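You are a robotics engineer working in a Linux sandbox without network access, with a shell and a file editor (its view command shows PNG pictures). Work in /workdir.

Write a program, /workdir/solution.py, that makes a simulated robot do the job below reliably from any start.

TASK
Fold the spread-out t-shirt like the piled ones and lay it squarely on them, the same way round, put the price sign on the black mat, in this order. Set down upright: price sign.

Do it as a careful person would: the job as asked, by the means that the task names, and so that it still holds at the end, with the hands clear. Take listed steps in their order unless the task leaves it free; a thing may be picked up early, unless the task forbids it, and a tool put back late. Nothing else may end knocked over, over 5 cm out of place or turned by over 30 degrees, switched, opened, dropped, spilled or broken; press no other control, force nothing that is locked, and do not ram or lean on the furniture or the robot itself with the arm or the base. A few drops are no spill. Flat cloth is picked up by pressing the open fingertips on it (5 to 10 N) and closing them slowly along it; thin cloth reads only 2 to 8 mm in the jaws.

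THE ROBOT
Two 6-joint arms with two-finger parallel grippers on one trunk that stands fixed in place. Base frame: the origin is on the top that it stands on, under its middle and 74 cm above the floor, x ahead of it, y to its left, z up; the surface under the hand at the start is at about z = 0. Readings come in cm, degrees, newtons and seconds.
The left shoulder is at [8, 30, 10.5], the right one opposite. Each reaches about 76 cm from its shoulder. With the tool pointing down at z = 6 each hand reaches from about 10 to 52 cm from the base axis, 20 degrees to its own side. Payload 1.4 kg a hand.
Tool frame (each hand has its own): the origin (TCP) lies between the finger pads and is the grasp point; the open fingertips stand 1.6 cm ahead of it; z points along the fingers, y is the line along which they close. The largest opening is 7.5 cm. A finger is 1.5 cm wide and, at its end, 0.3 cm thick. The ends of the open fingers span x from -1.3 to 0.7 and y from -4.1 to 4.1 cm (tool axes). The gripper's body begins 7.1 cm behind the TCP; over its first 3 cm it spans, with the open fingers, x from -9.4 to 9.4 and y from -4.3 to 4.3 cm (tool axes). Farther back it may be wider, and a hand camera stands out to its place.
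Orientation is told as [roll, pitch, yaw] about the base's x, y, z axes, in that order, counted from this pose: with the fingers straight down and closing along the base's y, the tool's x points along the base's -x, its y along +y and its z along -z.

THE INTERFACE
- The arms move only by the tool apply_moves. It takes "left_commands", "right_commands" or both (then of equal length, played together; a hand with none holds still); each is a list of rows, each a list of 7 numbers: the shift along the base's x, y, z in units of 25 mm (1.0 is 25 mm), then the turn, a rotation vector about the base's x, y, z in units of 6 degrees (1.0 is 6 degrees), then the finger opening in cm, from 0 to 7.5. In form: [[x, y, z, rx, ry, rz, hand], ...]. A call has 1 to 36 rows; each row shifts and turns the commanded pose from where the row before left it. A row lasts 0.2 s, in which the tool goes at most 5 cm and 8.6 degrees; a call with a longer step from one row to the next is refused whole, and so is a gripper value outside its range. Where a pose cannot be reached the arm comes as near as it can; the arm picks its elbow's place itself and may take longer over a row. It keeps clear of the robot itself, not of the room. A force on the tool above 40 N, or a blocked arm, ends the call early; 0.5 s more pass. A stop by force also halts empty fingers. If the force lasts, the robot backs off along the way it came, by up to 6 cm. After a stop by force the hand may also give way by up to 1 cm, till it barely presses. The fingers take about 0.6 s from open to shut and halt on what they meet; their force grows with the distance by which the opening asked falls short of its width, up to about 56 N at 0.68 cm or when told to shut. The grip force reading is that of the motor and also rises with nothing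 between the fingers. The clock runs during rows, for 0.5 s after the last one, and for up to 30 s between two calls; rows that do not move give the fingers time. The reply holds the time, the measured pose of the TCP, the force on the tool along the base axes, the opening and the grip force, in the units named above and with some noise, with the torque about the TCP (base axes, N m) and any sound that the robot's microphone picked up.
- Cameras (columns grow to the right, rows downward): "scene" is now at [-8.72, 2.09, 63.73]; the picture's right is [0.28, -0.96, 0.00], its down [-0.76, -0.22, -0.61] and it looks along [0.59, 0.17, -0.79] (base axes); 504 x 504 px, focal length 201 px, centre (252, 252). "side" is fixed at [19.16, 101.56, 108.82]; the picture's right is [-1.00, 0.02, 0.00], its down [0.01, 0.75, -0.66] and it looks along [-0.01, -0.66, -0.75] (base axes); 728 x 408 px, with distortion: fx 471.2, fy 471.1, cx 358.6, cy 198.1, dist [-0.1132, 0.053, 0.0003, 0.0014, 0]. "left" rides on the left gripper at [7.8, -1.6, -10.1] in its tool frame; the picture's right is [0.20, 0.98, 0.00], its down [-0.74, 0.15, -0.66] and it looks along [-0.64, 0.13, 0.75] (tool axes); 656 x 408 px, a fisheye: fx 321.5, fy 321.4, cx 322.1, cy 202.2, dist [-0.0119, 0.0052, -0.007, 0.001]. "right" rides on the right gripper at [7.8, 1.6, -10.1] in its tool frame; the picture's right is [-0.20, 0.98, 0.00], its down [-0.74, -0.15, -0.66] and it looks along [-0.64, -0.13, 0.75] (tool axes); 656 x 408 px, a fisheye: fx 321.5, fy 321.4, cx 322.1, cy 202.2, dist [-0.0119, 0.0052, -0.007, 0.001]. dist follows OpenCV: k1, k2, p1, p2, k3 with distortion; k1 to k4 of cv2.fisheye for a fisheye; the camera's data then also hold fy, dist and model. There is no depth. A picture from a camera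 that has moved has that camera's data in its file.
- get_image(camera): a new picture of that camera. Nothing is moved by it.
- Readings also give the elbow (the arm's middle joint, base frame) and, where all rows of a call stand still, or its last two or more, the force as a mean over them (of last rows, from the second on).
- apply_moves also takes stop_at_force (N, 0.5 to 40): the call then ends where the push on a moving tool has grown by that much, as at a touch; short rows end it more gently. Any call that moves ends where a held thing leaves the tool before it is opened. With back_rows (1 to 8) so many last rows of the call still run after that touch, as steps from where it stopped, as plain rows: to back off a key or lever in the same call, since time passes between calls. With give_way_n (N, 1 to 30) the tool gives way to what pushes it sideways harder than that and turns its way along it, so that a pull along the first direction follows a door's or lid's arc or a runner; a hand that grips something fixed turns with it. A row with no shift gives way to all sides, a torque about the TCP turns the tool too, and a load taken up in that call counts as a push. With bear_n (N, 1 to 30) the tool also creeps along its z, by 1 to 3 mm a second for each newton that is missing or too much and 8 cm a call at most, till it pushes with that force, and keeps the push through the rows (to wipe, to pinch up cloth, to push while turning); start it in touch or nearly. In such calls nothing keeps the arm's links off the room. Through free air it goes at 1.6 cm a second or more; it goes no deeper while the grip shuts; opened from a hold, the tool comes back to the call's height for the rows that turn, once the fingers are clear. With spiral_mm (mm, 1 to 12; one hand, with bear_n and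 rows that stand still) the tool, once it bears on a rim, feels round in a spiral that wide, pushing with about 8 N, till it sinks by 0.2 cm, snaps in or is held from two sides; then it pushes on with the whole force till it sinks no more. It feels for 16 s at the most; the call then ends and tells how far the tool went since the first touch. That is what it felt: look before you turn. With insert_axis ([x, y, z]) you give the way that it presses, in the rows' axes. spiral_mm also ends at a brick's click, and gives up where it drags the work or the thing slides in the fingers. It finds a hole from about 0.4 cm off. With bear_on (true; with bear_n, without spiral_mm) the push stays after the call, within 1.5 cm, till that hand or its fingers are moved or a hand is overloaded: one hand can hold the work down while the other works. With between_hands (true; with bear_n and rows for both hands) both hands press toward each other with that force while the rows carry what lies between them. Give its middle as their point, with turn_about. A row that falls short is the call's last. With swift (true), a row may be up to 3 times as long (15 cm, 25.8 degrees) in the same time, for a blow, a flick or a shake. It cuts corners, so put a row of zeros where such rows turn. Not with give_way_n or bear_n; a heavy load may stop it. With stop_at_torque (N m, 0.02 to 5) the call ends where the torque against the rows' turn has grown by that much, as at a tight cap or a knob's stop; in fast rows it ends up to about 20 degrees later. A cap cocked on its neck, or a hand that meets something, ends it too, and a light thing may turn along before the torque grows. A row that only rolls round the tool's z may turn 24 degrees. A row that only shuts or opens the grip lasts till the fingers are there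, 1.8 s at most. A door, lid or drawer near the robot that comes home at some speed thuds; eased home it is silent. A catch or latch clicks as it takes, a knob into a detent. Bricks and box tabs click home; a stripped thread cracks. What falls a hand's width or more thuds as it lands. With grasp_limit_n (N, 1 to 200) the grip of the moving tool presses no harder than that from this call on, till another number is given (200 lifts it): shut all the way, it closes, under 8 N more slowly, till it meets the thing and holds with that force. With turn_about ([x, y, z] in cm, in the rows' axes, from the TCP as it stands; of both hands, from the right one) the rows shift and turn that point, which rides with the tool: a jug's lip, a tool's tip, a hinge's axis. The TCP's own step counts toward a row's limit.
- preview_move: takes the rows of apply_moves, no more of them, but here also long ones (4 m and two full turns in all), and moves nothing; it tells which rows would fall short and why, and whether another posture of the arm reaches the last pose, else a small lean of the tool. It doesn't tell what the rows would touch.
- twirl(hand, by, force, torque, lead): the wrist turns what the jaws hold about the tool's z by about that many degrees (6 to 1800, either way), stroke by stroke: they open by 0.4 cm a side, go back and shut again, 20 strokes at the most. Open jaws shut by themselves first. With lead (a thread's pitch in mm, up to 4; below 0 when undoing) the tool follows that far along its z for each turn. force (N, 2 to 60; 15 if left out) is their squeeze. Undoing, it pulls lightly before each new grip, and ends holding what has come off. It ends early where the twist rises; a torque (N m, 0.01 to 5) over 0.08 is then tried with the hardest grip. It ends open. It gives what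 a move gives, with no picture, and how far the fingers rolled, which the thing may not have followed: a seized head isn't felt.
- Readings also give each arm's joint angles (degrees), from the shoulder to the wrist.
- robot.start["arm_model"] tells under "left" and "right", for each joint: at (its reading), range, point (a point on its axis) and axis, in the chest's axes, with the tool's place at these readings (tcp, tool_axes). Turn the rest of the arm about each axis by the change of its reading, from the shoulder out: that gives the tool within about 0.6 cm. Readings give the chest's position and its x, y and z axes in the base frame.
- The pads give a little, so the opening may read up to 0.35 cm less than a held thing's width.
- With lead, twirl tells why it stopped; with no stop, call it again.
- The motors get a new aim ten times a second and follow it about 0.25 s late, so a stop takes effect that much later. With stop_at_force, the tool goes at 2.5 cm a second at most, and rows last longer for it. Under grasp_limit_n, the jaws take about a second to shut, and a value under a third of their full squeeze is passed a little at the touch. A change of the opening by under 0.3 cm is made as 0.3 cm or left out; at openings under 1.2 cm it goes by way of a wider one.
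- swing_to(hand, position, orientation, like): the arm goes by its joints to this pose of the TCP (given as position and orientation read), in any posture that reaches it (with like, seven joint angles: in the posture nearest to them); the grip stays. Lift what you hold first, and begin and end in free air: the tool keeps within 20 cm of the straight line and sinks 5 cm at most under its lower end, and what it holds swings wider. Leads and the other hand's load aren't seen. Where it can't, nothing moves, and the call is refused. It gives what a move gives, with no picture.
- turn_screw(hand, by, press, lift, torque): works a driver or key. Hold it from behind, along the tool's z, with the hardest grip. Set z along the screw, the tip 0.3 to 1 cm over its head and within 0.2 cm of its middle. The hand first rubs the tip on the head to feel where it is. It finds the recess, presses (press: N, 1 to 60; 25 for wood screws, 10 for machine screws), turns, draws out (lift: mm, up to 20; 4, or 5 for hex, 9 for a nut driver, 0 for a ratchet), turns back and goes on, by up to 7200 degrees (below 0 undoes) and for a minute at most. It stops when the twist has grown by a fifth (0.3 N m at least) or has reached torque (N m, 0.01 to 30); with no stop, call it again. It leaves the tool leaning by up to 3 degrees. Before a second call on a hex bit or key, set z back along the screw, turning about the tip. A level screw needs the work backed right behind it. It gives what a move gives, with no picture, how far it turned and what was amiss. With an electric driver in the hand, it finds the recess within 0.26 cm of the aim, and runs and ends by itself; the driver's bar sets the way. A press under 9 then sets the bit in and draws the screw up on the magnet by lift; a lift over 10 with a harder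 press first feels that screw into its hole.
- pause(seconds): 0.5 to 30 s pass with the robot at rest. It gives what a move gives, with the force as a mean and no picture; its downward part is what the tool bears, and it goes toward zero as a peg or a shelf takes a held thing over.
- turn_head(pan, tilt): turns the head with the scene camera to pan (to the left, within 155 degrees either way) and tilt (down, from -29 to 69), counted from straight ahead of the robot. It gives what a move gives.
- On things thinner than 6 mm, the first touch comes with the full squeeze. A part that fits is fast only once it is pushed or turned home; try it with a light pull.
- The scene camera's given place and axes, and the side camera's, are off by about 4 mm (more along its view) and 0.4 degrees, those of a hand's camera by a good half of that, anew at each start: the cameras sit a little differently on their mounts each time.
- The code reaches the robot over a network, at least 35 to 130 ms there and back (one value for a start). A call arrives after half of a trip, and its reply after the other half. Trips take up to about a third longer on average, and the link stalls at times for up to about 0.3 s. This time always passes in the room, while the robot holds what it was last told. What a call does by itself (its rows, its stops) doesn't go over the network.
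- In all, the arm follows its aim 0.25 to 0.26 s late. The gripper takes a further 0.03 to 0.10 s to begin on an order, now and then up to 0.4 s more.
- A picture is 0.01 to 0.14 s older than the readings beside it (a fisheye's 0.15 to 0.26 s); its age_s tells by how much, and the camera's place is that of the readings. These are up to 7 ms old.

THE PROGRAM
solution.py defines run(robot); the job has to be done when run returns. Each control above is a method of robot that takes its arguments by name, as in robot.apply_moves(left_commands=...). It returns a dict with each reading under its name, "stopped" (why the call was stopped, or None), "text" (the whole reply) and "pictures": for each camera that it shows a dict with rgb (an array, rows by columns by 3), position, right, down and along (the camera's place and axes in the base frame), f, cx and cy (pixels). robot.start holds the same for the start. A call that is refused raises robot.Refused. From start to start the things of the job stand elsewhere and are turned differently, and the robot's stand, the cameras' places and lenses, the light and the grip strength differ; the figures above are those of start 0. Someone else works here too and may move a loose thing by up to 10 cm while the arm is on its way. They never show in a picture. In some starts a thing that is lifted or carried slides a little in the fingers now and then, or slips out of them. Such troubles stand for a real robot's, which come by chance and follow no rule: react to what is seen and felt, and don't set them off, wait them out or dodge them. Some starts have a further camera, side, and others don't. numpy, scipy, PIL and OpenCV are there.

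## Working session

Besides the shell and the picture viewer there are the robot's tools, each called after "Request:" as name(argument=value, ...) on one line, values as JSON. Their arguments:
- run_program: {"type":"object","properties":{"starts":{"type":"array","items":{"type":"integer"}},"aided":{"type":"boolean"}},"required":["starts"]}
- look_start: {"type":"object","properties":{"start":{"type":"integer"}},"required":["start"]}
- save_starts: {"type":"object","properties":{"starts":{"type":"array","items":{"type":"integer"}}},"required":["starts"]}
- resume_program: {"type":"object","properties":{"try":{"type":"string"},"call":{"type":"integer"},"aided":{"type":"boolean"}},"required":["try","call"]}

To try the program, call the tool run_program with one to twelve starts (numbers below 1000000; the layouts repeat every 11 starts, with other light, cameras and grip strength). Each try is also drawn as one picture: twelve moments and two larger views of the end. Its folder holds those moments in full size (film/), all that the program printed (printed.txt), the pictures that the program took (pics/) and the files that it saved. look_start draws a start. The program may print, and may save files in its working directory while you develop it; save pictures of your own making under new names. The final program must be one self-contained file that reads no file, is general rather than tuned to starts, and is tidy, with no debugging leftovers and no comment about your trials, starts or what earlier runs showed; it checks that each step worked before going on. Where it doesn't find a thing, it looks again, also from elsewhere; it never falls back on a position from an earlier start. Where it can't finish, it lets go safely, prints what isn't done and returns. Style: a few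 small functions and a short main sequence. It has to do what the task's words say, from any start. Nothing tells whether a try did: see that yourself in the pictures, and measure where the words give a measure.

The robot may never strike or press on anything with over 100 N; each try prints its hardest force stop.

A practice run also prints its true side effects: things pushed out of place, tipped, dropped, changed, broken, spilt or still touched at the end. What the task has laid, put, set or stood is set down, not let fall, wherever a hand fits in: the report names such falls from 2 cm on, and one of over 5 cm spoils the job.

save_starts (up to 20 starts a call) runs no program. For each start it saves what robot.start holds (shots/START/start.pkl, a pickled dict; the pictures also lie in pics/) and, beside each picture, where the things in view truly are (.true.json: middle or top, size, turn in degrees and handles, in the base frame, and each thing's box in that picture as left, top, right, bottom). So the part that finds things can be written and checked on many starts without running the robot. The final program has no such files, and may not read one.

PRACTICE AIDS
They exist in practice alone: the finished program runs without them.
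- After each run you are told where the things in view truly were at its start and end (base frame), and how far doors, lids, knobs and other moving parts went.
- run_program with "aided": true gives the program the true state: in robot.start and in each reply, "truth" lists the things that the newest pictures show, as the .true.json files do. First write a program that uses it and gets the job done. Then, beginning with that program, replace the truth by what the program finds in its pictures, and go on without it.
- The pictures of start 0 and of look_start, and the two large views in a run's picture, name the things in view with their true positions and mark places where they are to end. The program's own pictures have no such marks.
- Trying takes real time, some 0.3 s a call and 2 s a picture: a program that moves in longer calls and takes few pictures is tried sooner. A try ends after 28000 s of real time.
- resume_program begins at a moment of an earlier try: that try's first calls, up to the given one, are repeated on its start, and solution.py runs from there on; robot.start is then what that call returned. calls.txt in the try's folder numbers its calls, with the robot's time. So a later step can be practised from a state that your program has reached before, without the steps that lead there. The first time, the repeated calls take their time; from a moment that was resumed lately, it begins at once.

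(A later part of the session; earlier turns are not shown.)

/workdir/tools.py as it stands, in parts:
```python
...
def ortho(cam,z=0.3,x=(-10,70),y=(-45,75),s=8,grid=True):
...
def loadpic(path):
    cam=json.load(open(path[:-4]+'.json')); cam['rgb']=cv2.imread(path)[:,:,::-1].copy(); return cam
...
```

```bash
cd /workdir && ls && ls runs && cat lib.py && cat e2.py
```

```text
e1.py
e2.py
fake.py
kin.py
lib.py
pics
runs
sheet.py
shots
solution.py
start0
tmp
tools.py
002_start2
003_start2
003_start4
004_start1
004_start2
004_start4
005_start0
005_start1
005_start2
005_start3
005_start4
005_start5
005_start6
005_start7
import time
import cv2
import numpy as np
from scipy.spatial.transform import Rotation as Rot

TIP = 1.6
UP = np.array([0., 0., 1.])
DOWN = Rot.from_matrix(np.diag([-1., 1., -1.]))
np.set_printoptions(precision=1, suppress=True, linewidth=200)

def way(deg):
    return np.array([np.cos(np.radians(deg)), np.sin(np.radians(deg)), 0.])

def heading(v):
    return np.degrees(np.arctan2(v[1], v[0]))

def tool(yaw, tilt=0., toward=None):
    toward = yaw if toward is None else toward
    return Rot.from_rotvec(way(toward - 90) * np.radians(tilt)) * Rot.from_rotvec(UP * np.radians(yaw)) * DOWN

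def at(p, z):
    return np.array([p[0], p[1], z], float)

class Arm:
    def __init__(self, model, chest):
        self.foot, shoulder, _, elbow, pitch, swivel, roll = np.array(model['point']) + chest
        centre = roll + np.array(model['axis'][6]) * np.dot(swivel - roll, model['axis'][6])
        self.offset = np.array(model['tool_axes']) @ (centre - model['tcp'] - chest) - UP * TIP
        self.upper, self.fore, self.neck = (np.linalg.norm(d) for d in (elbow - shoulder, pitch - elbow, centre - pitch))
        self.out, self.height = np.linalg.norm((shoulder - self.foot)[:2]), shoulder[2]

    def lean(self, tip, turn, toward=None):
        toward = heading(tip - self.foot) if toward is None else toward
        turns = Rot.from_rotvec(np.radians(np.arange(80.))[:, None] * way(toward - 90)) * turn
        wrist, along = tip + turns.apply(self.offset) - at(self.foot, self.height), turns.apply(UP)
        radius = np.hypot(wrist[:, 0], wrist[:, 1])
        slope = np.arctan2(along[:, 2], (along * wrist)[:, :2].sum(1) / radius)
        r, z = radius - self.out - self.neck * np.cos(slope), wrist[:, 2] - self.neck * np.sin(slope)
        span = np.hypot(r, z)
        bend = np.arccos(np.clip((span ** 2 + self.fore ** 2 - self.upper ** 2) / (2 * span * self.fore), -1, 1))
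        fits = (span < self.upper + self.fore - 1) & (np.degrees(np.arctan2(z, r) - bend - slope) < 99)
        return turns[int(np.argmax(fits))]

class Bot:
    def __init__(self, robot):
        self.robot, self.now = robot, robot.start
        self.grip = {s: float(np.clip(self.now[s + '_opening'], 0, 7.5)) for s in ('left', 'right')}
        self.grip = {s: 0. if g < 1 and self.now[s + '_grasp_force'] > 10 else g for s, g in self.grip.items()}
        self.t0 = time.time()
        self.arms = {s: Arm(m, np.array(robot.start['chest position'])) for s, m in robot.start['arm_model'].items()}

    def pose(self, s):
        turn = Rot.from_euler('xyz', self.now[s + '_orientation'], degrees=True) * DOWN
        return np.array(self.now[s + '_position']) + turn.apply(UP) * TIP, turn

    def log(self, tag):
        r = self.now
        print(f"{tag:8s} t={r['time_s']:.1f} real={time.time()-self.t0:.0f}", r['stopped'] or '', *[
            f"| {s[0]} {self.pose(s)[0]} {np.array(r[s+'_orientation']).round()} F{np.array(r[s+'_wrist_force']).round()} g{r[s+'_opening']}" for s in ('left', 'right')])

    def send(self, rows, **options):
        count = len(next(iter(rows.values())))
        calls = -(-count // 36)
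        for part in np.array_split(np.arange(count), calls):
            self.now = self.robot.apply_moves(**{s + '_commands': [[float(v) for v in r[i]] for i in part] for s, r in rows.items()}, **options)
            for s, r in rows.items():
                self.grip[s] = r[part[-1]][6]
            for line in self.now['text'].splitlines():
                if not line.startswith(('time_s', 'left_', 'right_', 'chest', 'head pan', 'left joints', 'right joints')):
                    print('      note:', line[:300])
            if self.now['stopped']:
                break
        return self.now['stopped']

    def lean(self, s, tip, turn, toward=None):
        return self.arms[s].lean(tip, turn, toward)

    def go(self, paths, step=4., tag='go', **options):
        rows = {s: [] for s in paths}
        last = {s: self.pose(s) + (self.grip[s],) for s in paths}
        sent = dict(last)
        for i in range(len(next(iter(paths.values())))):
            goal = {s: tuple(p[i]) + (last[s][2],) * (3 - len(p[i])) for s, p in paths.items()}
            for n in range(max(1, int(max(np.linalg.norm(goal[s][0] - last[s][0]) for s in paths) / step)), 200):
                new, ends, worst = {s: [] for s in paths}, dict(sent), 0
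                for s in paths:
                    swing = (goal[s][1] * last[s][1].inv()).as_rotvec()
                    for k in np.arange(1, n + 1) / n:
                        tip = last[s][0] + (goal[s][0] - last[s][0]) * k
                        turn = self.lean(s, tip, Rot.from_rotvec(swing * k) * last[s][1])
                        shift = tip - ends[s][0] - (turn.apply(UP) - ends[s][1].apply(UP)) * TIP
                        twist = np.degrees((turn * ends[s][1].inv()).as_rotvec())
                        new[s].append([*shift / 2.5, *twist / 6, goal[s][2]])
                        ends[s] = tip, turn
                        worst = max(worst, np.linalg.norm(shift) / step, np.linalg.norm(twist) / 8.5)
                        if worst > 1: break
                if worst <= 1:
                    break
            else:
                raise RuntimeError('no path')
            for s in paths:
                rows[s] += new[s]
            last, sent = goal, ends
        stop = self.send(rows, **options)
        self.log(tag)
        return stop

    def pinch(self, spots, width=3., force=6., z=.4, mode='bear'):
        self.go({s: [(at(p, z), t, width)] for s, (p, t) in spots.items()}, 2., tag='touch')
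        if mode == 'bear':
            grips = [width] * 4 + list(np.arange(width - .6, .7, -.6)) + [0]
            self.send({s: [[0] * 6 + [g] for g in grips] for s in spots}, bear_n=force)
        elif mode == 'bear2':
            self.send({s: [[0] * 6 + [width]] * 4 for s in spots}, bear_n=force)
            self.log('bear')
            self.send({s: [[0] * 6 + [g] for g in list(np.arange(width - .6, .7, -.6)) + [0]] for s in spots}, bear_n=force)
        else:
            self.send({s: [[0, 0, -.2, 0, 0, 0, width]] * 2 + [[0] * 6 + [width]] + [[0, 0, 0.001, 0, 0, 0, g] for g in list(np.arange(width - .6, .7, -.6)) + [0, 0]] for s in spots})
        self.log('pinch')

    def snap(self, *cameras):
        out = {}
        for c in cameras:
            try:
                reply = self.robot.get_image(camera=c)
                out[c], self.truth = reply['pictures'][c], reply.get('truth')
            except self.robot.Refused:
                pass
        return out
HOME = {'left': (np.array([30., 42, 12]), tool(30)), 'right': (np.array([34., -33, 12]), tool(20))}
def shirt(b, guess):
    sh = [t for t in b.truth if t['name'] == 'red t-shirt'][0]
    print({k: sh[k] for k in ('own_corners', 'neck', 'top_z', 'lies_open')})
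    if FAKE and guess is not None: return guess
    oc = np.array(sh['own_corners']); oc[:, 2] = 0
    return at(sh['neck'], 0), oc[0], oc[1]
FAKE = False
def away(b):
    b.go({s: [HOME[s]] for s in HOME}, 4.9, 'away')
    b.snap('side', 'scene')
def drape(b, ps, ph, side, P, drag):
    """ps, ph: shoulder and hem points; side: +1 if the flap is on the +v side"""
    a = heading(ph - ps); u = way(a); inward = -side * way(a + 90)
    spots = {'right': (ps, tool(a)), 'left': (ph, tool(a))}
    b.go({s: [(at(p, 4), t, P['width'])] for s, (p, t) in spots.items()}, 4.9, 'hover')
    b.snap('left', 'right')
    b.pinch(spots, P['width'], P['force'], mode=P['mode'])
    b.snap('left', 'right')
    def keys(s, path):
        p = spots[s][0] + u * P['taut'] * (1 if s == 'left' else -1)
        return [(at(p + inward * d, h), tool(a, roll, heading(inward))) for d, h, roll in path]
    H = P['H']; far = side < 0
    b.go({s: keys(s, [(2, 4, 0), (H - 2, H, -8 if far else 22)]) for s in spots}, 3., 'lift')
    b.snap('left', 'right', 'side', 'scene')
    roll = 0 if far else P['roll']
    b.go({s: keys(s, [(H - 5.5, H - 6.5, 0 if far else 20), (7 - drag, 4.5, roll), (1 - drag, 1.5, roll)]) for s in spots}, 2., 'lay')
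    b.snap('left', 'right')
    b.go({s: [(p, t, 2.), (p - t.apply(UP) * 3, t), (p - t.apply(UP) * 3 + UP * 5, t)] for s in spots for p, t in [b.pose(s)]}, 3., 'off')
    away(b)
def run(robot):
    b = Bot(robot); b.truth = robot.start['truth']
    neck, hr, hl = shirt(b, None)
    key = round(robot.start['pictures']['scene']['f'])
    P = dict(width=4., force=6, mode='bear', taut=.4, H=17, roll=15, press=3, near_first=True)
    P.update({201: {}, 230: dict(mode='pos'), 250: dict(mode='bear2', width=3.), 244: dict(width=5.5, near_first=False), 246: dict(mode='pos', width=5., taut=0, roll=0),
              213: dict(force=4, H=19, press=5), 209: dict(near_first=False, taut=.8, mode='pos'), 220: dict(mode='bear2', width=5., force=9)}[key])
    print(P)
    hem = (hr + hl) / 2; a = heading(hem - neck); c = (neck + hem) / 2; L = np.linalg.norm(hem - neck)
    A, C = 75., np.array([35., 9, 0])
    def spots(c, a, z):
        u, v = way(a), way(a + 90)
        return {'left': (at(c + 12 * u + 10 * v, z), tool(a)), 'right': (at(c - 14 * u - 11 * v, z), tool(a))}
    b.go({s: [(at(p, 9), t, 6.), (at(p, .5), t)] for s, (p, t) in spots(c, a, 0).items()}, 4.5, 'down')
    b.send({s: [[0] * 6 + [6.]] * 4 for s in HOME}, bear_n=P['press']); b.log('press')
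    z = {s: b.pose(s)[0][2] for s in HOME}
    b.go({s: [spots(c + (C - c) * min(1, 1.5 * k), a + (A - a) * k, z[s])[s] for k in np.linspace(0, 1, 17)[1:]] for s in HOME}, 4., 'spin', bear_n=P['press'])
    b.go({s: [(at(p, 8), t)] for s in HOME for p, t in [b.pose(s)]}, 4., 'up')
    away(b)
    W = 9.7
    for n, side in enumerate((1, -1) if P['near_first'] else (-1, 1)):
        neck, hr, hl = shirt(b, (C - way(A) * L / 2, C + way(A) * L / 2 - way(A + 90) * 16.6, C + way(A) * L / 2 + way(A + 90) * 16.6))
        corner = hl if side > 0 else hr
        a = heading(corner - neck) - side * np.degrees(np.arctan2(16.6, L)); u, v = way(a), way(a + 90)
        drape(b, neck + 3 * u + side * W * v, corner - 2.5 * u - side * (16.6 - W) * v, side, P, 3 if n == 0 else 0)
    shirt(b, None)
```

```bash
cd /workdir && cat tools.py sheet.py kin.py fake.py && ls runs/005_start0 runs/005_start0/pics
```

```text
import numpy as np, cv2, pickle, json
def project(cam, P):
    P=np.asarray(P,float)
    d=P-np.asarray(cam['position'],float)
    x=d@np.asarray(cam['right']); y=d@np.asarray(cam['down']); z=d@np.asarray(cam['along'])
    fy=cam.get('fy',cam['f'])
    if cam.get('model')=='fisheye':
        r=np.hypot(x,y); t=np.arctan2(r,z); k=cam['dist']
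        td=t*(1+k[0]*t**2+k[1]*t**4+k[2]*t**6+k[3]*t**8); s=td/np.maximum(r,1e-9)
        u,v=x*s,y*s; ok=t<1.25
    else:
        ok=z>1; z=np.maximum(z,1); u,v=x/z,y/z
        if 'dist' in cam:
            k1,k2,p1,p2,k3=cam['dist']; r2=u*u+v*v; g=1+k1*r2+k2*r2**2+k3*r2**3
            u,v=u*g+2*p1*u*v+p2*(r2+2*u*u), v*g+p1*(r2+2*v*v)+2*p2*u*v
    return np.stack([np.where(ok,cam['cx']+cam['f']*u,-1e4),np.where(ok,cam['cy']+fy*v,-1e4)],-1)
def ortho(cam,z=0.3,x=(-10,70),y=(-45,75),s=8,grid=True):
    xs=x[1]-(np.arange(int((x[1]-x[0])*s))+.5)/s; ys=y[1]-(np.arange(int((y[1]-y[0])*s))+.5)/s
    X,Y=np.meshgrid(xs,ys,indexing='ij')
    uv=project(cam,np.stack([X,Y,np.full_like(X,z)],-1)).astype(np.float32)-0.5
    im=cv2.remap(cam['rgb'],uv[...,0],uv[...,1],cv2.INTER_CUBIC)[:,:,::-1].copy()
    if grid:
        for gx in range(int(np.ceil(x[0]/10))*10,int(x[1]),10):
            for gy in range(int(np.ceil(y[0]/10))*10,int(y[1]),10):
                p=(int((y[1]-gy)*s),int((x[1]-gx)*s)); cv2.drawMarker(im,p,(255,255,0),cv2.MARKER_CROSS,7)
                if gx==int(np.ceil(x[0]/10))*10: cv2.putText(im,str(gy),(p[0]+3,p[1]-3),0,.4,(255,255,0))
                if gy==int(np.ceil(y[0]/10))*10: cv2.putText(im,str(gx),(p[0]-22,p[1]-3),0,.4,(255,255,0))
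    return im
def loadpic(path):
    cam=json.load(open(path[:-4]+'.json')); cam['rgb']=cv2.imread(path)[:,:,::-1].copy(); return cam
def start(i): return pickle.load(open(f'/workdir/shots/{i}/start.pkl','rb'))
import sys, glob, os, numpy as np, cv2
from tools import *
def sheet(paths,out='tmp/z.png',cols=3,w=656,h=408):
    ims=[]
    for p in paths:
        im=cv2.imread(p)
        if 'scene' in p or 'film' in p:
            im=im[40:400,20:460] if im.shape[0]==504 else im
        s=min(w/im.shape[1],h/im.shape[0]); im=cv2.resize(im,None,fx=s,fy=s,interpolation=cv2.INTER_CUBIC if s>1 else cv2.INTER_AREA)
        c=np.zeros((h,w,3),np.uint8); c[:im.shape[0],:im.shape[1]]=im[:h,:w]
        cv2.putText(c,os.path.basename(p),(5,18),0,.6,(0,255,255),2); ims.append(c)
    while len(ims)%cols: ims.append(ims[0]*0)
    cv2.imwrite(out,np.vstack([np.hstack(ims[i:i+cols]) for i in range(0,len(ims),cols)]))
if __name__=='__main__':
    d=glob.glob(f'runs/{sys.argv[1]}*')[0]
    ps=sorted(sum([glob.glob(f'{d}/pics/{a}.png') for a in sys.argv[2:]],[]))
    sheet(ps)
import numpy as np
from scipy.spatial.transform import Rotation as Rot
from scipy.optimize import least_squares
from tools import start
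M=start(0)['arm_model']
DOWN=np.diag([-1.,1,-1])
def fk(side,q,links=False):
    m=M[side]; R=np.eye(3); t=np.zeros(3); pts=[]
    for i in range(7):
        pts.append(R@np.array(m['point'][i])+t+[0,0,10.5])
        a=np.array(m['axis'][i],float)
        if not a.any(): continue
        Ri=Rot.from_rotvec(a/np.linalg.norm(a)*np.radians(q[i]-m['at'][i])).as_matrix(); p=np.array(m['point'][i])
        t=t+R@(p-Ri@p); R=R@Ri
    P=R@np.array(m['tcp'])+t+[0,0,10.5]; A=R@np.array(m['tool_axes']).T
    return (P,A,pts) if links else (P,A)
def ori(r,p,y): return Rot.from_euler('xyz',[r,p,y],degrees=True).as_matrix()@DOWN
def ik(side,P,A,q0=None):
    m=M[side]; idx=[0,1,3,4,5,6]; rg=np.array(m['range'])[idx]
    def f(v):
        q=np.zeros(7); q[idx]=v; p,a=fk(side,q)
        return np.r_[p-P,Rot.from_matrix(a@A.T).as_rotvec()*20]
    if q0 is None:
        q0=np.array(m['at']); b=np.degrees(np.arctan2(P[1]-m['point'][0][1],P[0]-6)); q0[0]=-b if side=='left' else b
    r=least_squares(f,np.clip(np.array(q0)[idx],rg[:,0]+.1,rg[:,1]-.1),bounds=(rg[:,0],rg[:,1]))
    q=np.zeros(7); q[idx]=r.x
    return q,np.linalg.norm(r.fun)
def capsules(side,q):
    P,A,p=fk(side,q,True)
    rad=p[1]-p[0]; rad[2]=0; rad/=np.linalg.norm(rad); lat=np.array([-rad[1],rad[0],0])
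    f=p[4]-p[3]; f/=np.linalg.norm(f); n=np.cross(f,lat)
    top=p[3]+n*5.8+f*1.5
    d5=p[5]-p[6]; w=p[5]-p[4]
    ax5=Rot.from_rotvec(-lat*np.radians(25.2)).apply(w)/np.linalg.norm(w)*0+np.cross(A[:,2],lat)*0
    # joint 5 axis lies in the arm's plane
    e=w/np.linalg.norm(w); ax5=Rot.from_rotvec(-lat*np.radians(62.0)).apply(e)
    x,y,z=A.T
    return dict(upper=(p[1],p[3],4.),elbow=(p[3],top,4.),fore=(top,p[4],3.8),wrist=(p[4],p[5]-ax5*4,3.8),motor=(p[5]-ax5*4,p[5]+ax5*4,3.5),
        hand=(p[5]-ax5*4,P-z*9,3.3),body=(P-z*8.6-x*6,P-z*8.6+x*6,3.5),cam=(P-z*11.5,P-z*11+x*9,2.),fing=(P-z*6,P,2.))
def segd(a,b,c,d):
    t=np.linspace(0,1,12)[:,None]; A=a+(b-a)*t; B=c+(d-c)*t
    return np.linalg.norm(A[:,None]-B[None],axis=2).min()
def clearance(ql,qr):
    L,R=capsules('left',ql),capsules('right',qr)
    return min((round(segd(a[0],a[1],b[0],b[1])-a[2]-b[2],1),i,j) for i,a in L.items() for j,b in R.items())
def ikt(side,tip,R):
    A=R.as_matrix(); return ik(side,np.array(tip)-A[:,2]*1.6,A)
def check(l,r,tag=''):
    ql,el=ikt('left',*l); qr,er=ikt('right',*r)
    print(tag,'err %.1f %.1f'%(el,er),'clear',clearance(ql,qr),ql[[0,1,3,4,5,6]].round(),qr[[0,1,3,4,5,6]].round())
    return ql,qr
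import numpy as np, json, glob
from kin import *
import kin
from tools import start
def selfclear(side,q):
    C=capsules(side,q); y=30 if side=='left' else -30
    obs=dict(base=(np.array([6,y,0.]),np.array([6,y,10.]),5.),upper=C['upper'],mastfoot=(np.array([0,0,0.]),np.array([0,0,6.]),5.5),mast=(np.array([0,0,8.]),np.array([-12,0,45.]),2.5))
    return min((round(segd(C[i][0],C[i][1],b[0],b[1])-C[i][2]-b[2],1),i,j) for i in ('body','cam','fing','hand','motor') for j,b in obs.items())
def lowest(side,q):
    P,A=fk(side,q); x,y,z=A.T
    pts=[P-z*7.1+a*x*9.4+b*y*4.3 for a in(-1,1) for b in(-1,1)]+[P-z*10+x*10+b*y*2 for b in (-1,1)]
    return min(p[2] for p in pts)
class Fake:
    class Refused(Exception): pass
    def __init__(s,i,verbose=True):
        s.start=start(i); s.now=dict(s.start); s.t=0; s.verbose=verbose; s.worst=[]
        T={}
        for f in glob.glob(f'/workdir/shots/{i}/pics/*.true.json'):
            for t in json.load(open(f))['things']: T[t['name']+str(t.get('centre'))]=t
        s.start['truth']=list(T.values())
        s.P={k:np.array(s.start[k+'_position'],float) for k in('left','right')}; s.A={k:ori(*s.start[k+'_orientation']) for k in s.P}
        s.q={k:np.array(s.start[k+'_joint angles']) for k in s.P}
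    def apply_moves(s,left_commands=None,right_commands=None,**o):
        cm={k:v for k,v in(('left',left_commands),('right',right_commands)) if v}
        n=len(next(iter(cm.values()))); assert n<=36 and all(len(v)==n for v in cm.values())
        err=(0,);cl=(99,);sc=(99,);lo=99
        for i in range(n):
            for k,v in cm.items():
                r=np.array(v[i]); assert np.linalg.norm(r[:3])<=2.001*(3 if o.get('swift') else 1) and np.linalg.norm(r[3:6])*6<=24.01 and 0<=r[6]<=7.5,r
                s.P[k]=s.P[k]+r[:3]*2.5; s.A[k]=Rot.from_rotvec(np.radians(r[3:6]*6)).as_matrix()@s.A[k]
                if r[:6].any():
                    s.q[k],e=ik(k,s.P[k],s.A[k],s.q[k]); err=max(err,(round(e,1),k,i)); sc=min(sc,selfclear(k,s.q[k])+(k,i)); lo=min(lo,lowest(k,s.q[k]))
                s.now[k+'_opening']=max(r[6],.3); s.now[k+'_grasp_force']=50 if r[6]<.1 else 0
            cl=min(cl,clearance(s.q['left'],s.q['right'])+(i,))
        s.t+=n*.2+.6
        bad=err[0]>.25 or cl[0]<4 or sc[0]<3.5 or lo<1.5
        if s.verbose or bad: print('   ','!!!' if bad else 'ok ',n,'rows err',*err,'| arms',*cl,'| self',*sc,'| low %.1f'%lo)
        for k in s.P:
            s.now[k+'_position']=list(s.P[k]); s.now[k+'_orientation']=list(Rot.from_matrix(s.A[k]@kin.DOWN).as_euler('xyz',degrees=True)); s.now[k+'_joint angles']=list(s.q[k])
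        s.now['time_s']=s.t; s.now['text']=''
        return dict(s.now)
    def get_image(s,camera): return {'pictures':{camera:s.start['pictures'][camera]},'truth':s.start['truth']}
    def turn_head(s,**k): return dict(s.now)
    def pause(s,**k): return dict(s.now)
runs/005_start0:
calls.txt
film
film.png
pics
printed.txt
solution.py

runs/005_start0/pics:
000_left.json
000_left.png
000_right.json
000_right.png
000_scene.json
000_scene.png
000_side.json
000_side.png
007_side.json
007_side.png
008_scene.json
008_scene.png
010_left.json
010_left.png
011_right.json
011_right.png
015_left.json
015_left.png
016_right.json
016_right.png
018_left.json
018_left.png
019_right.json
019_right.png
020_side.json
020_side.png
021_scene.json
021_scene.png
023_left.json
023_left.png
024_right.json
024_right.png
028_side.json
028_side.png
029_scene.json
029_scene.png
031_left.json
031_left.png
032_right.json
032_right.png
036_left.json
036_left.png
037_right.json
037_right.png
039_left.json
039_left.png
040_right.json
040_right.png
041_side.json
041_side.png
042_scene.json
042_scene.png
044_left.json
044_left.png
045_right.json
045_right.png
049_side.json
049_side.png
050_scene.json
050_scene.png
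```

```bash
cd /workdir && python3 -c "
from tools import *
import glob
ims=[]
for s in range(8):
    ps=sorted(glob.glob(f'runs/005_start{s}/pics/*scene.png'))
    im=ortho(loadpic(ps[-1]),z=1,x=(5,61),y=(-22,44),s=7)
    cv2.putText(im,str(s),(5,20),0,.7,(0,255,255),2); ims.append(im)
cv2.imwrite('tmp/z.png',np.vstack([np.hstack(ims[:4]),np.hstack(ims[4:])]))
ims=[]
for s in range(8):
    ps=sorted(glob.glob(f'runs/005_start{s}/pics/*side.png'))
    im=ortho(loadpic(ps[-1]),z=1,x=(5,61),y=(-22,44),s=7)
    cv2.putText(im,str(s),(5,20),0,.7,(0,255,255),2); ims.append(im)
cv2.imwrite('tmp/z2.png',np.vstack([np.hstack(ims[:4]),np.hstack(ims[4:])]))
"
```

```text
(no output)
```

View /workdir/tmp/z.png

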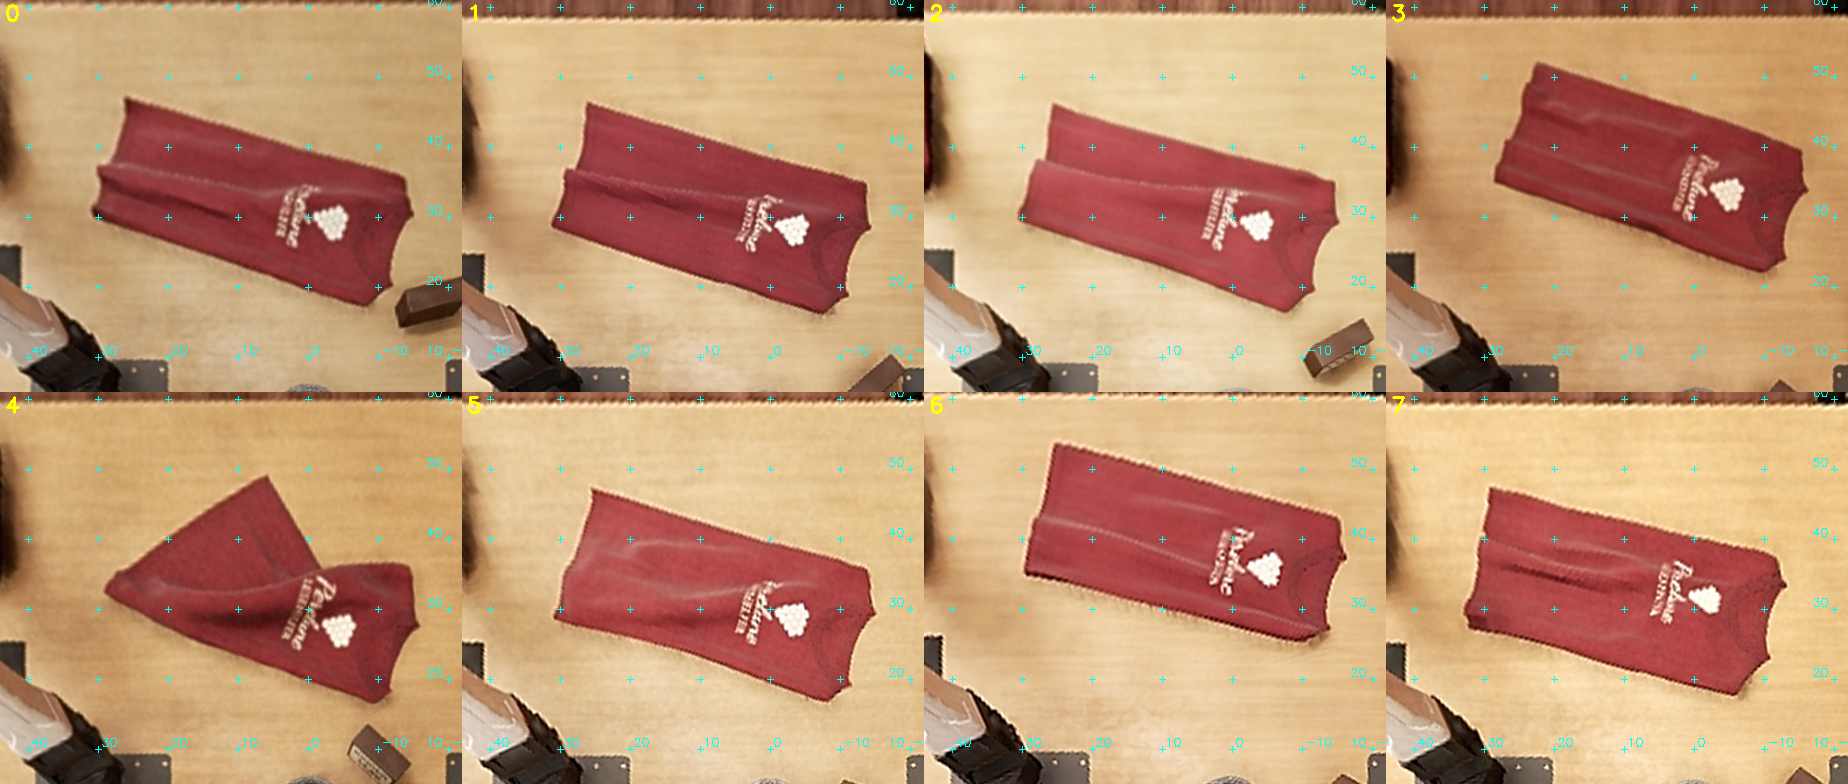

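View /workdir/runs/005_start0/film.png

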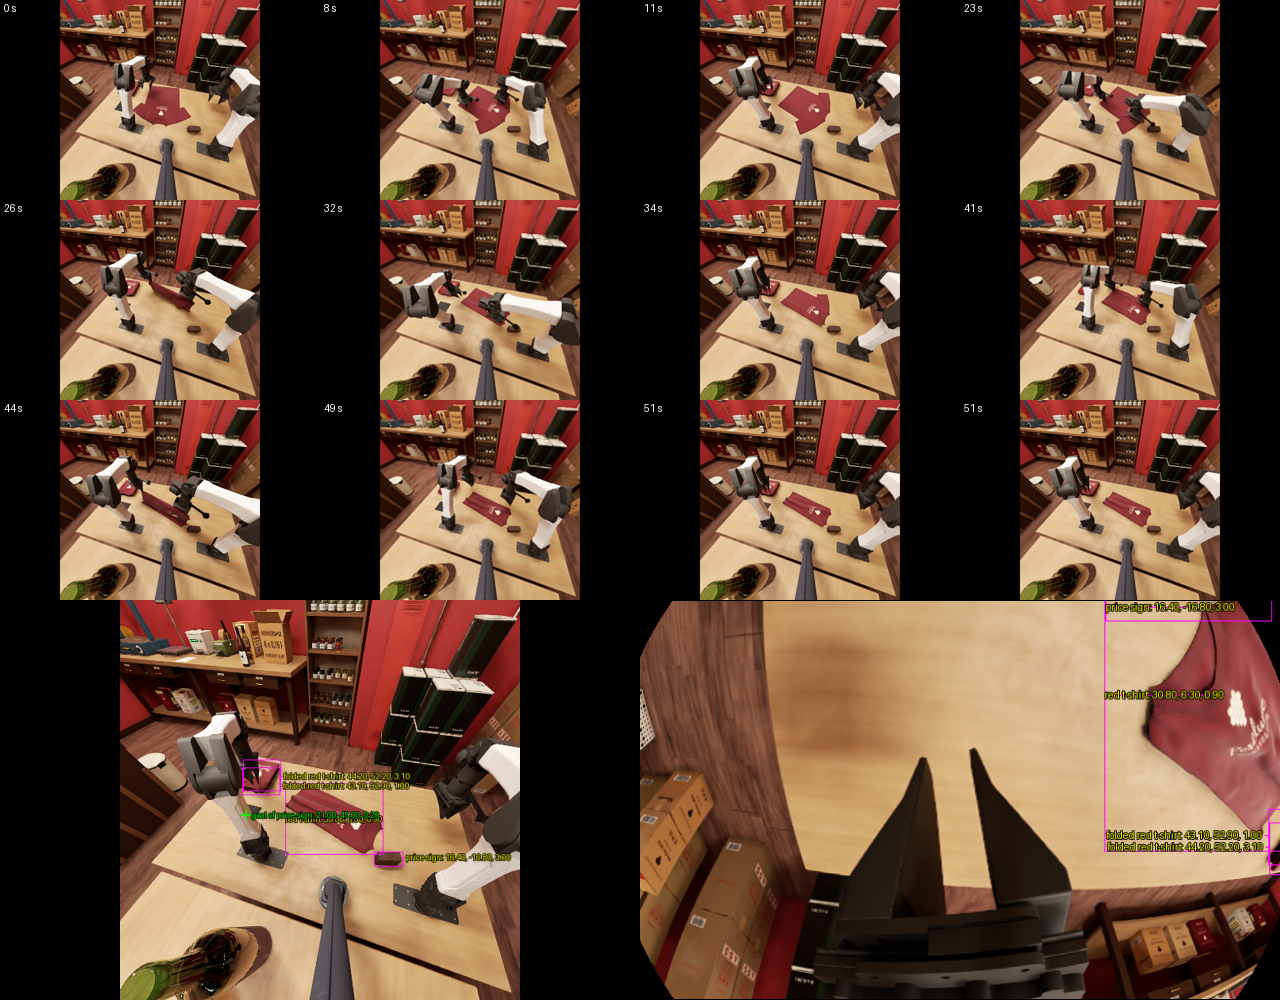

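```bash
cd /workdir && python3 sheet.py 005_start3 '0*side' '0*scene' && cat runs/005_start3/printed.txt | cut -c1-260
```

```text
{'own_corners': [[59.7, -3.3, 0.2], [57.3, 29.9, 0.2], [22.2, 36.0, 0.3], [25.8, -14.3, 0.3]], 'neck': [15.2, 10.2, 0.2], 'top_z': 0.9, 'lies_open': 1.0}
{'width': 5.5, 'force': 6, 'mode': 'bear', 'taut': 0.4, 'H': 17, 'roll': 15, 'press': 3, 'near_first': False}
down     t=2.6 real=5  | l [47.3 22.8  1.2] [-0.  1.  4.] F[0. 0. 1.] g6.0 | r [23.3 -0.9  0.9] [-1.  1.  5.] F[-0.  1.  2.] g6.0
press    t=4.0 real=22  | l [48.2 22.7  0.3] [-1. -1.  4.] F[0. 1. 2.] g6.0 | r [23.8 -0.1  0.5] [ 1. -0.  5.] F[-0. -1.  5.] g6.0
spin     t=7.8 real=79  | l [29.5 23.3  0.3] [-2.  0. 74.] F[4. 2. 7.] g6.0 | r [41.3 -7.5  0.3] [-1. -0. 73.] F[-8. -4.  3.] g6.0
up       t=8.7 real=91  | l [29.  23.1  6.9] [-1.  1. 75.] F[-1.  1. -2.] g6.0 | r [42.7 -6.8  6.7] [-2. -2. 74.] F[-5. -2. -1.] g6.0
away     t=10.9 real=94  | l [29.1 41.7 12.1] [ 2. -0. 32.] F[-5. -2. -3.] g6.0 | r [ 33.7 -34.2  11.4] [ 1.  3. 21.] F[ 7. -0.  2.] g6.0
{'own_corners': [[57.8, 24.3, 0.2], [26.1, 34.5, 0.3], [7.3, 5.6, 0.2], [54.7, -11.4, 0.2]], 'neck': [28.1, -11.3, 0.2], 'top_z': 0.9, 'lies_open': 1.0}
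hover    t=12.8 real=100  | l [50.5 24.7  4.2] [-0. -0. 67.] F[-9.  1. -4.] g5.49 | r [ 37.2 -11.3   4.1] [ 1.  0. 69.] F[-7. -4. -2.] g5.49
touch    t=14.0 real=108  | l [50.1 24.3  1. ] [ 1.  0. 73.] F[2. 0. 2.] g5.49 | r [ 38.6 -11.1   1.2] [-0. -1. 72.] F[-0. -1.  2.] g5.49
pinch    t=18.6 real=170  | l [51.2 23.8  0.2] [-2.  1. 73.] F[6. 1. 8.] g0.33 | r [ 39.1 -11.    0.3] [-1. -1. 72.] F[4. 3. 8.] g0.45
lift     t=21.1 real=217  | l [36.1 29.4 15.1] [-6. -0. 72.] F[ 4. -2.  4.] g0.33 | r [23.8 -6.5 14.8] [-7. -4. 73.] F[ 1.  1. -1.] g0.45
lay      t=24.7 real=284  | l [51.8 23.5  2.2] [-1.  2. 70.] F[-9. -0. -2.] g0.33 | r [ 39.8 -12.9   2.4] [-2. -0. 70.] F[-6. -2.  0.] g0.45
off      t=27.1 real=314  | l [52.3 23.9  8.8] [-5. -1. 70.] F[ 2. -0.  0.] g2.01 | r [ 40.2 -12.9   9.9] [-2. -0. 70.] F[-4. -2. -2.] g2.04
away     t=28.8 real=318  | l [30.4 42.3 12.7] [-0. -0. 34.] F[4. 3. 3.] g2.01 | r [ 34.1 -33.8  12. ] [ 0.  2. 21.] F[ 7. -0.  1.] g2.04
{'own_corners': [[49.7, 24.7, 0.2], [30.2, 32.1, 0.2], [10.5, 2.4, 0.2], [33.1, -4.4, 0.2]], 'neck': [31.7, -13.9, 0.2], 'top_z': 2.2, 'lies_open': 0.8}
hover    t=30.8 real=323  | l [35.2 27.6  4.9] [-0.  1. 65.] F[-0.  1.  2.] g5.52 | r [22.5 -8.3  4.2] [ 1.  1. 70.] F[-3. -4. -2.] g5.46
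touch    t=32.1 real=332  | l [36.  27.4  0.4] [ 0.  0. 73.] F[0. 0. 2.] g5.52 | r [23.7 -7.   1. ] [ 0. -1. 70.] F[-1.  1.  3.] g5.46
pinch    t=41.3 real=462  | l [36.7 27.3  0.2] [-2.  0. 73.] F[1. 1. 9.] g0.45 | r [24.  -6.9  0.4] [-1. -2. 70.] F[1. 1. 7.] g0.33
lift     t=43.9 real=511  | l [49.2 23.  16. ] [-20.  -0.  70.] F[-9. -0. -5.] g0.42 | r [ 37.2 -12.5  15.5] [-21.  -2.  71.] F[-4. -3. -3.] g0.33
lay      t=47.1 real=569  | l [37.3 26.9  1. ] [-14.   2.  71.] F[ 6. -2.  1.] g0.42 | r [25.1 -9.   1.5] [-16.   2.  72.] F[3. 6. 0.] g0.33
off      t=54.2 real=650  | l [37.3 27.8  8.3] [-15.   0.  72.] F[-0. -1. -2.] g2.04 | r [23.9 -9.2  8.8] [-15.   2.  71.] F[ 1. -0. -3.] g2.04
away     t=56.2 real=654  | l [29.9 41.7 12.7] [-1. -1. 32.] F[-4. -3. -4.] g2.04 | r [ 34.1 -33.7  12.8] [-2. -1. 19.] F[-5.  0. -4.] g2.04
{'own_corners': [[49.5, 24.1, 0.2], [41.5, 27.4, 0.2], [37.6, -6.9, 0.5], [32.6, -3.6, 0.1]], 'neck': [30.3, -13.3, 0.2], 'top_z': 2.3, 'lies_open': 0.55}
```

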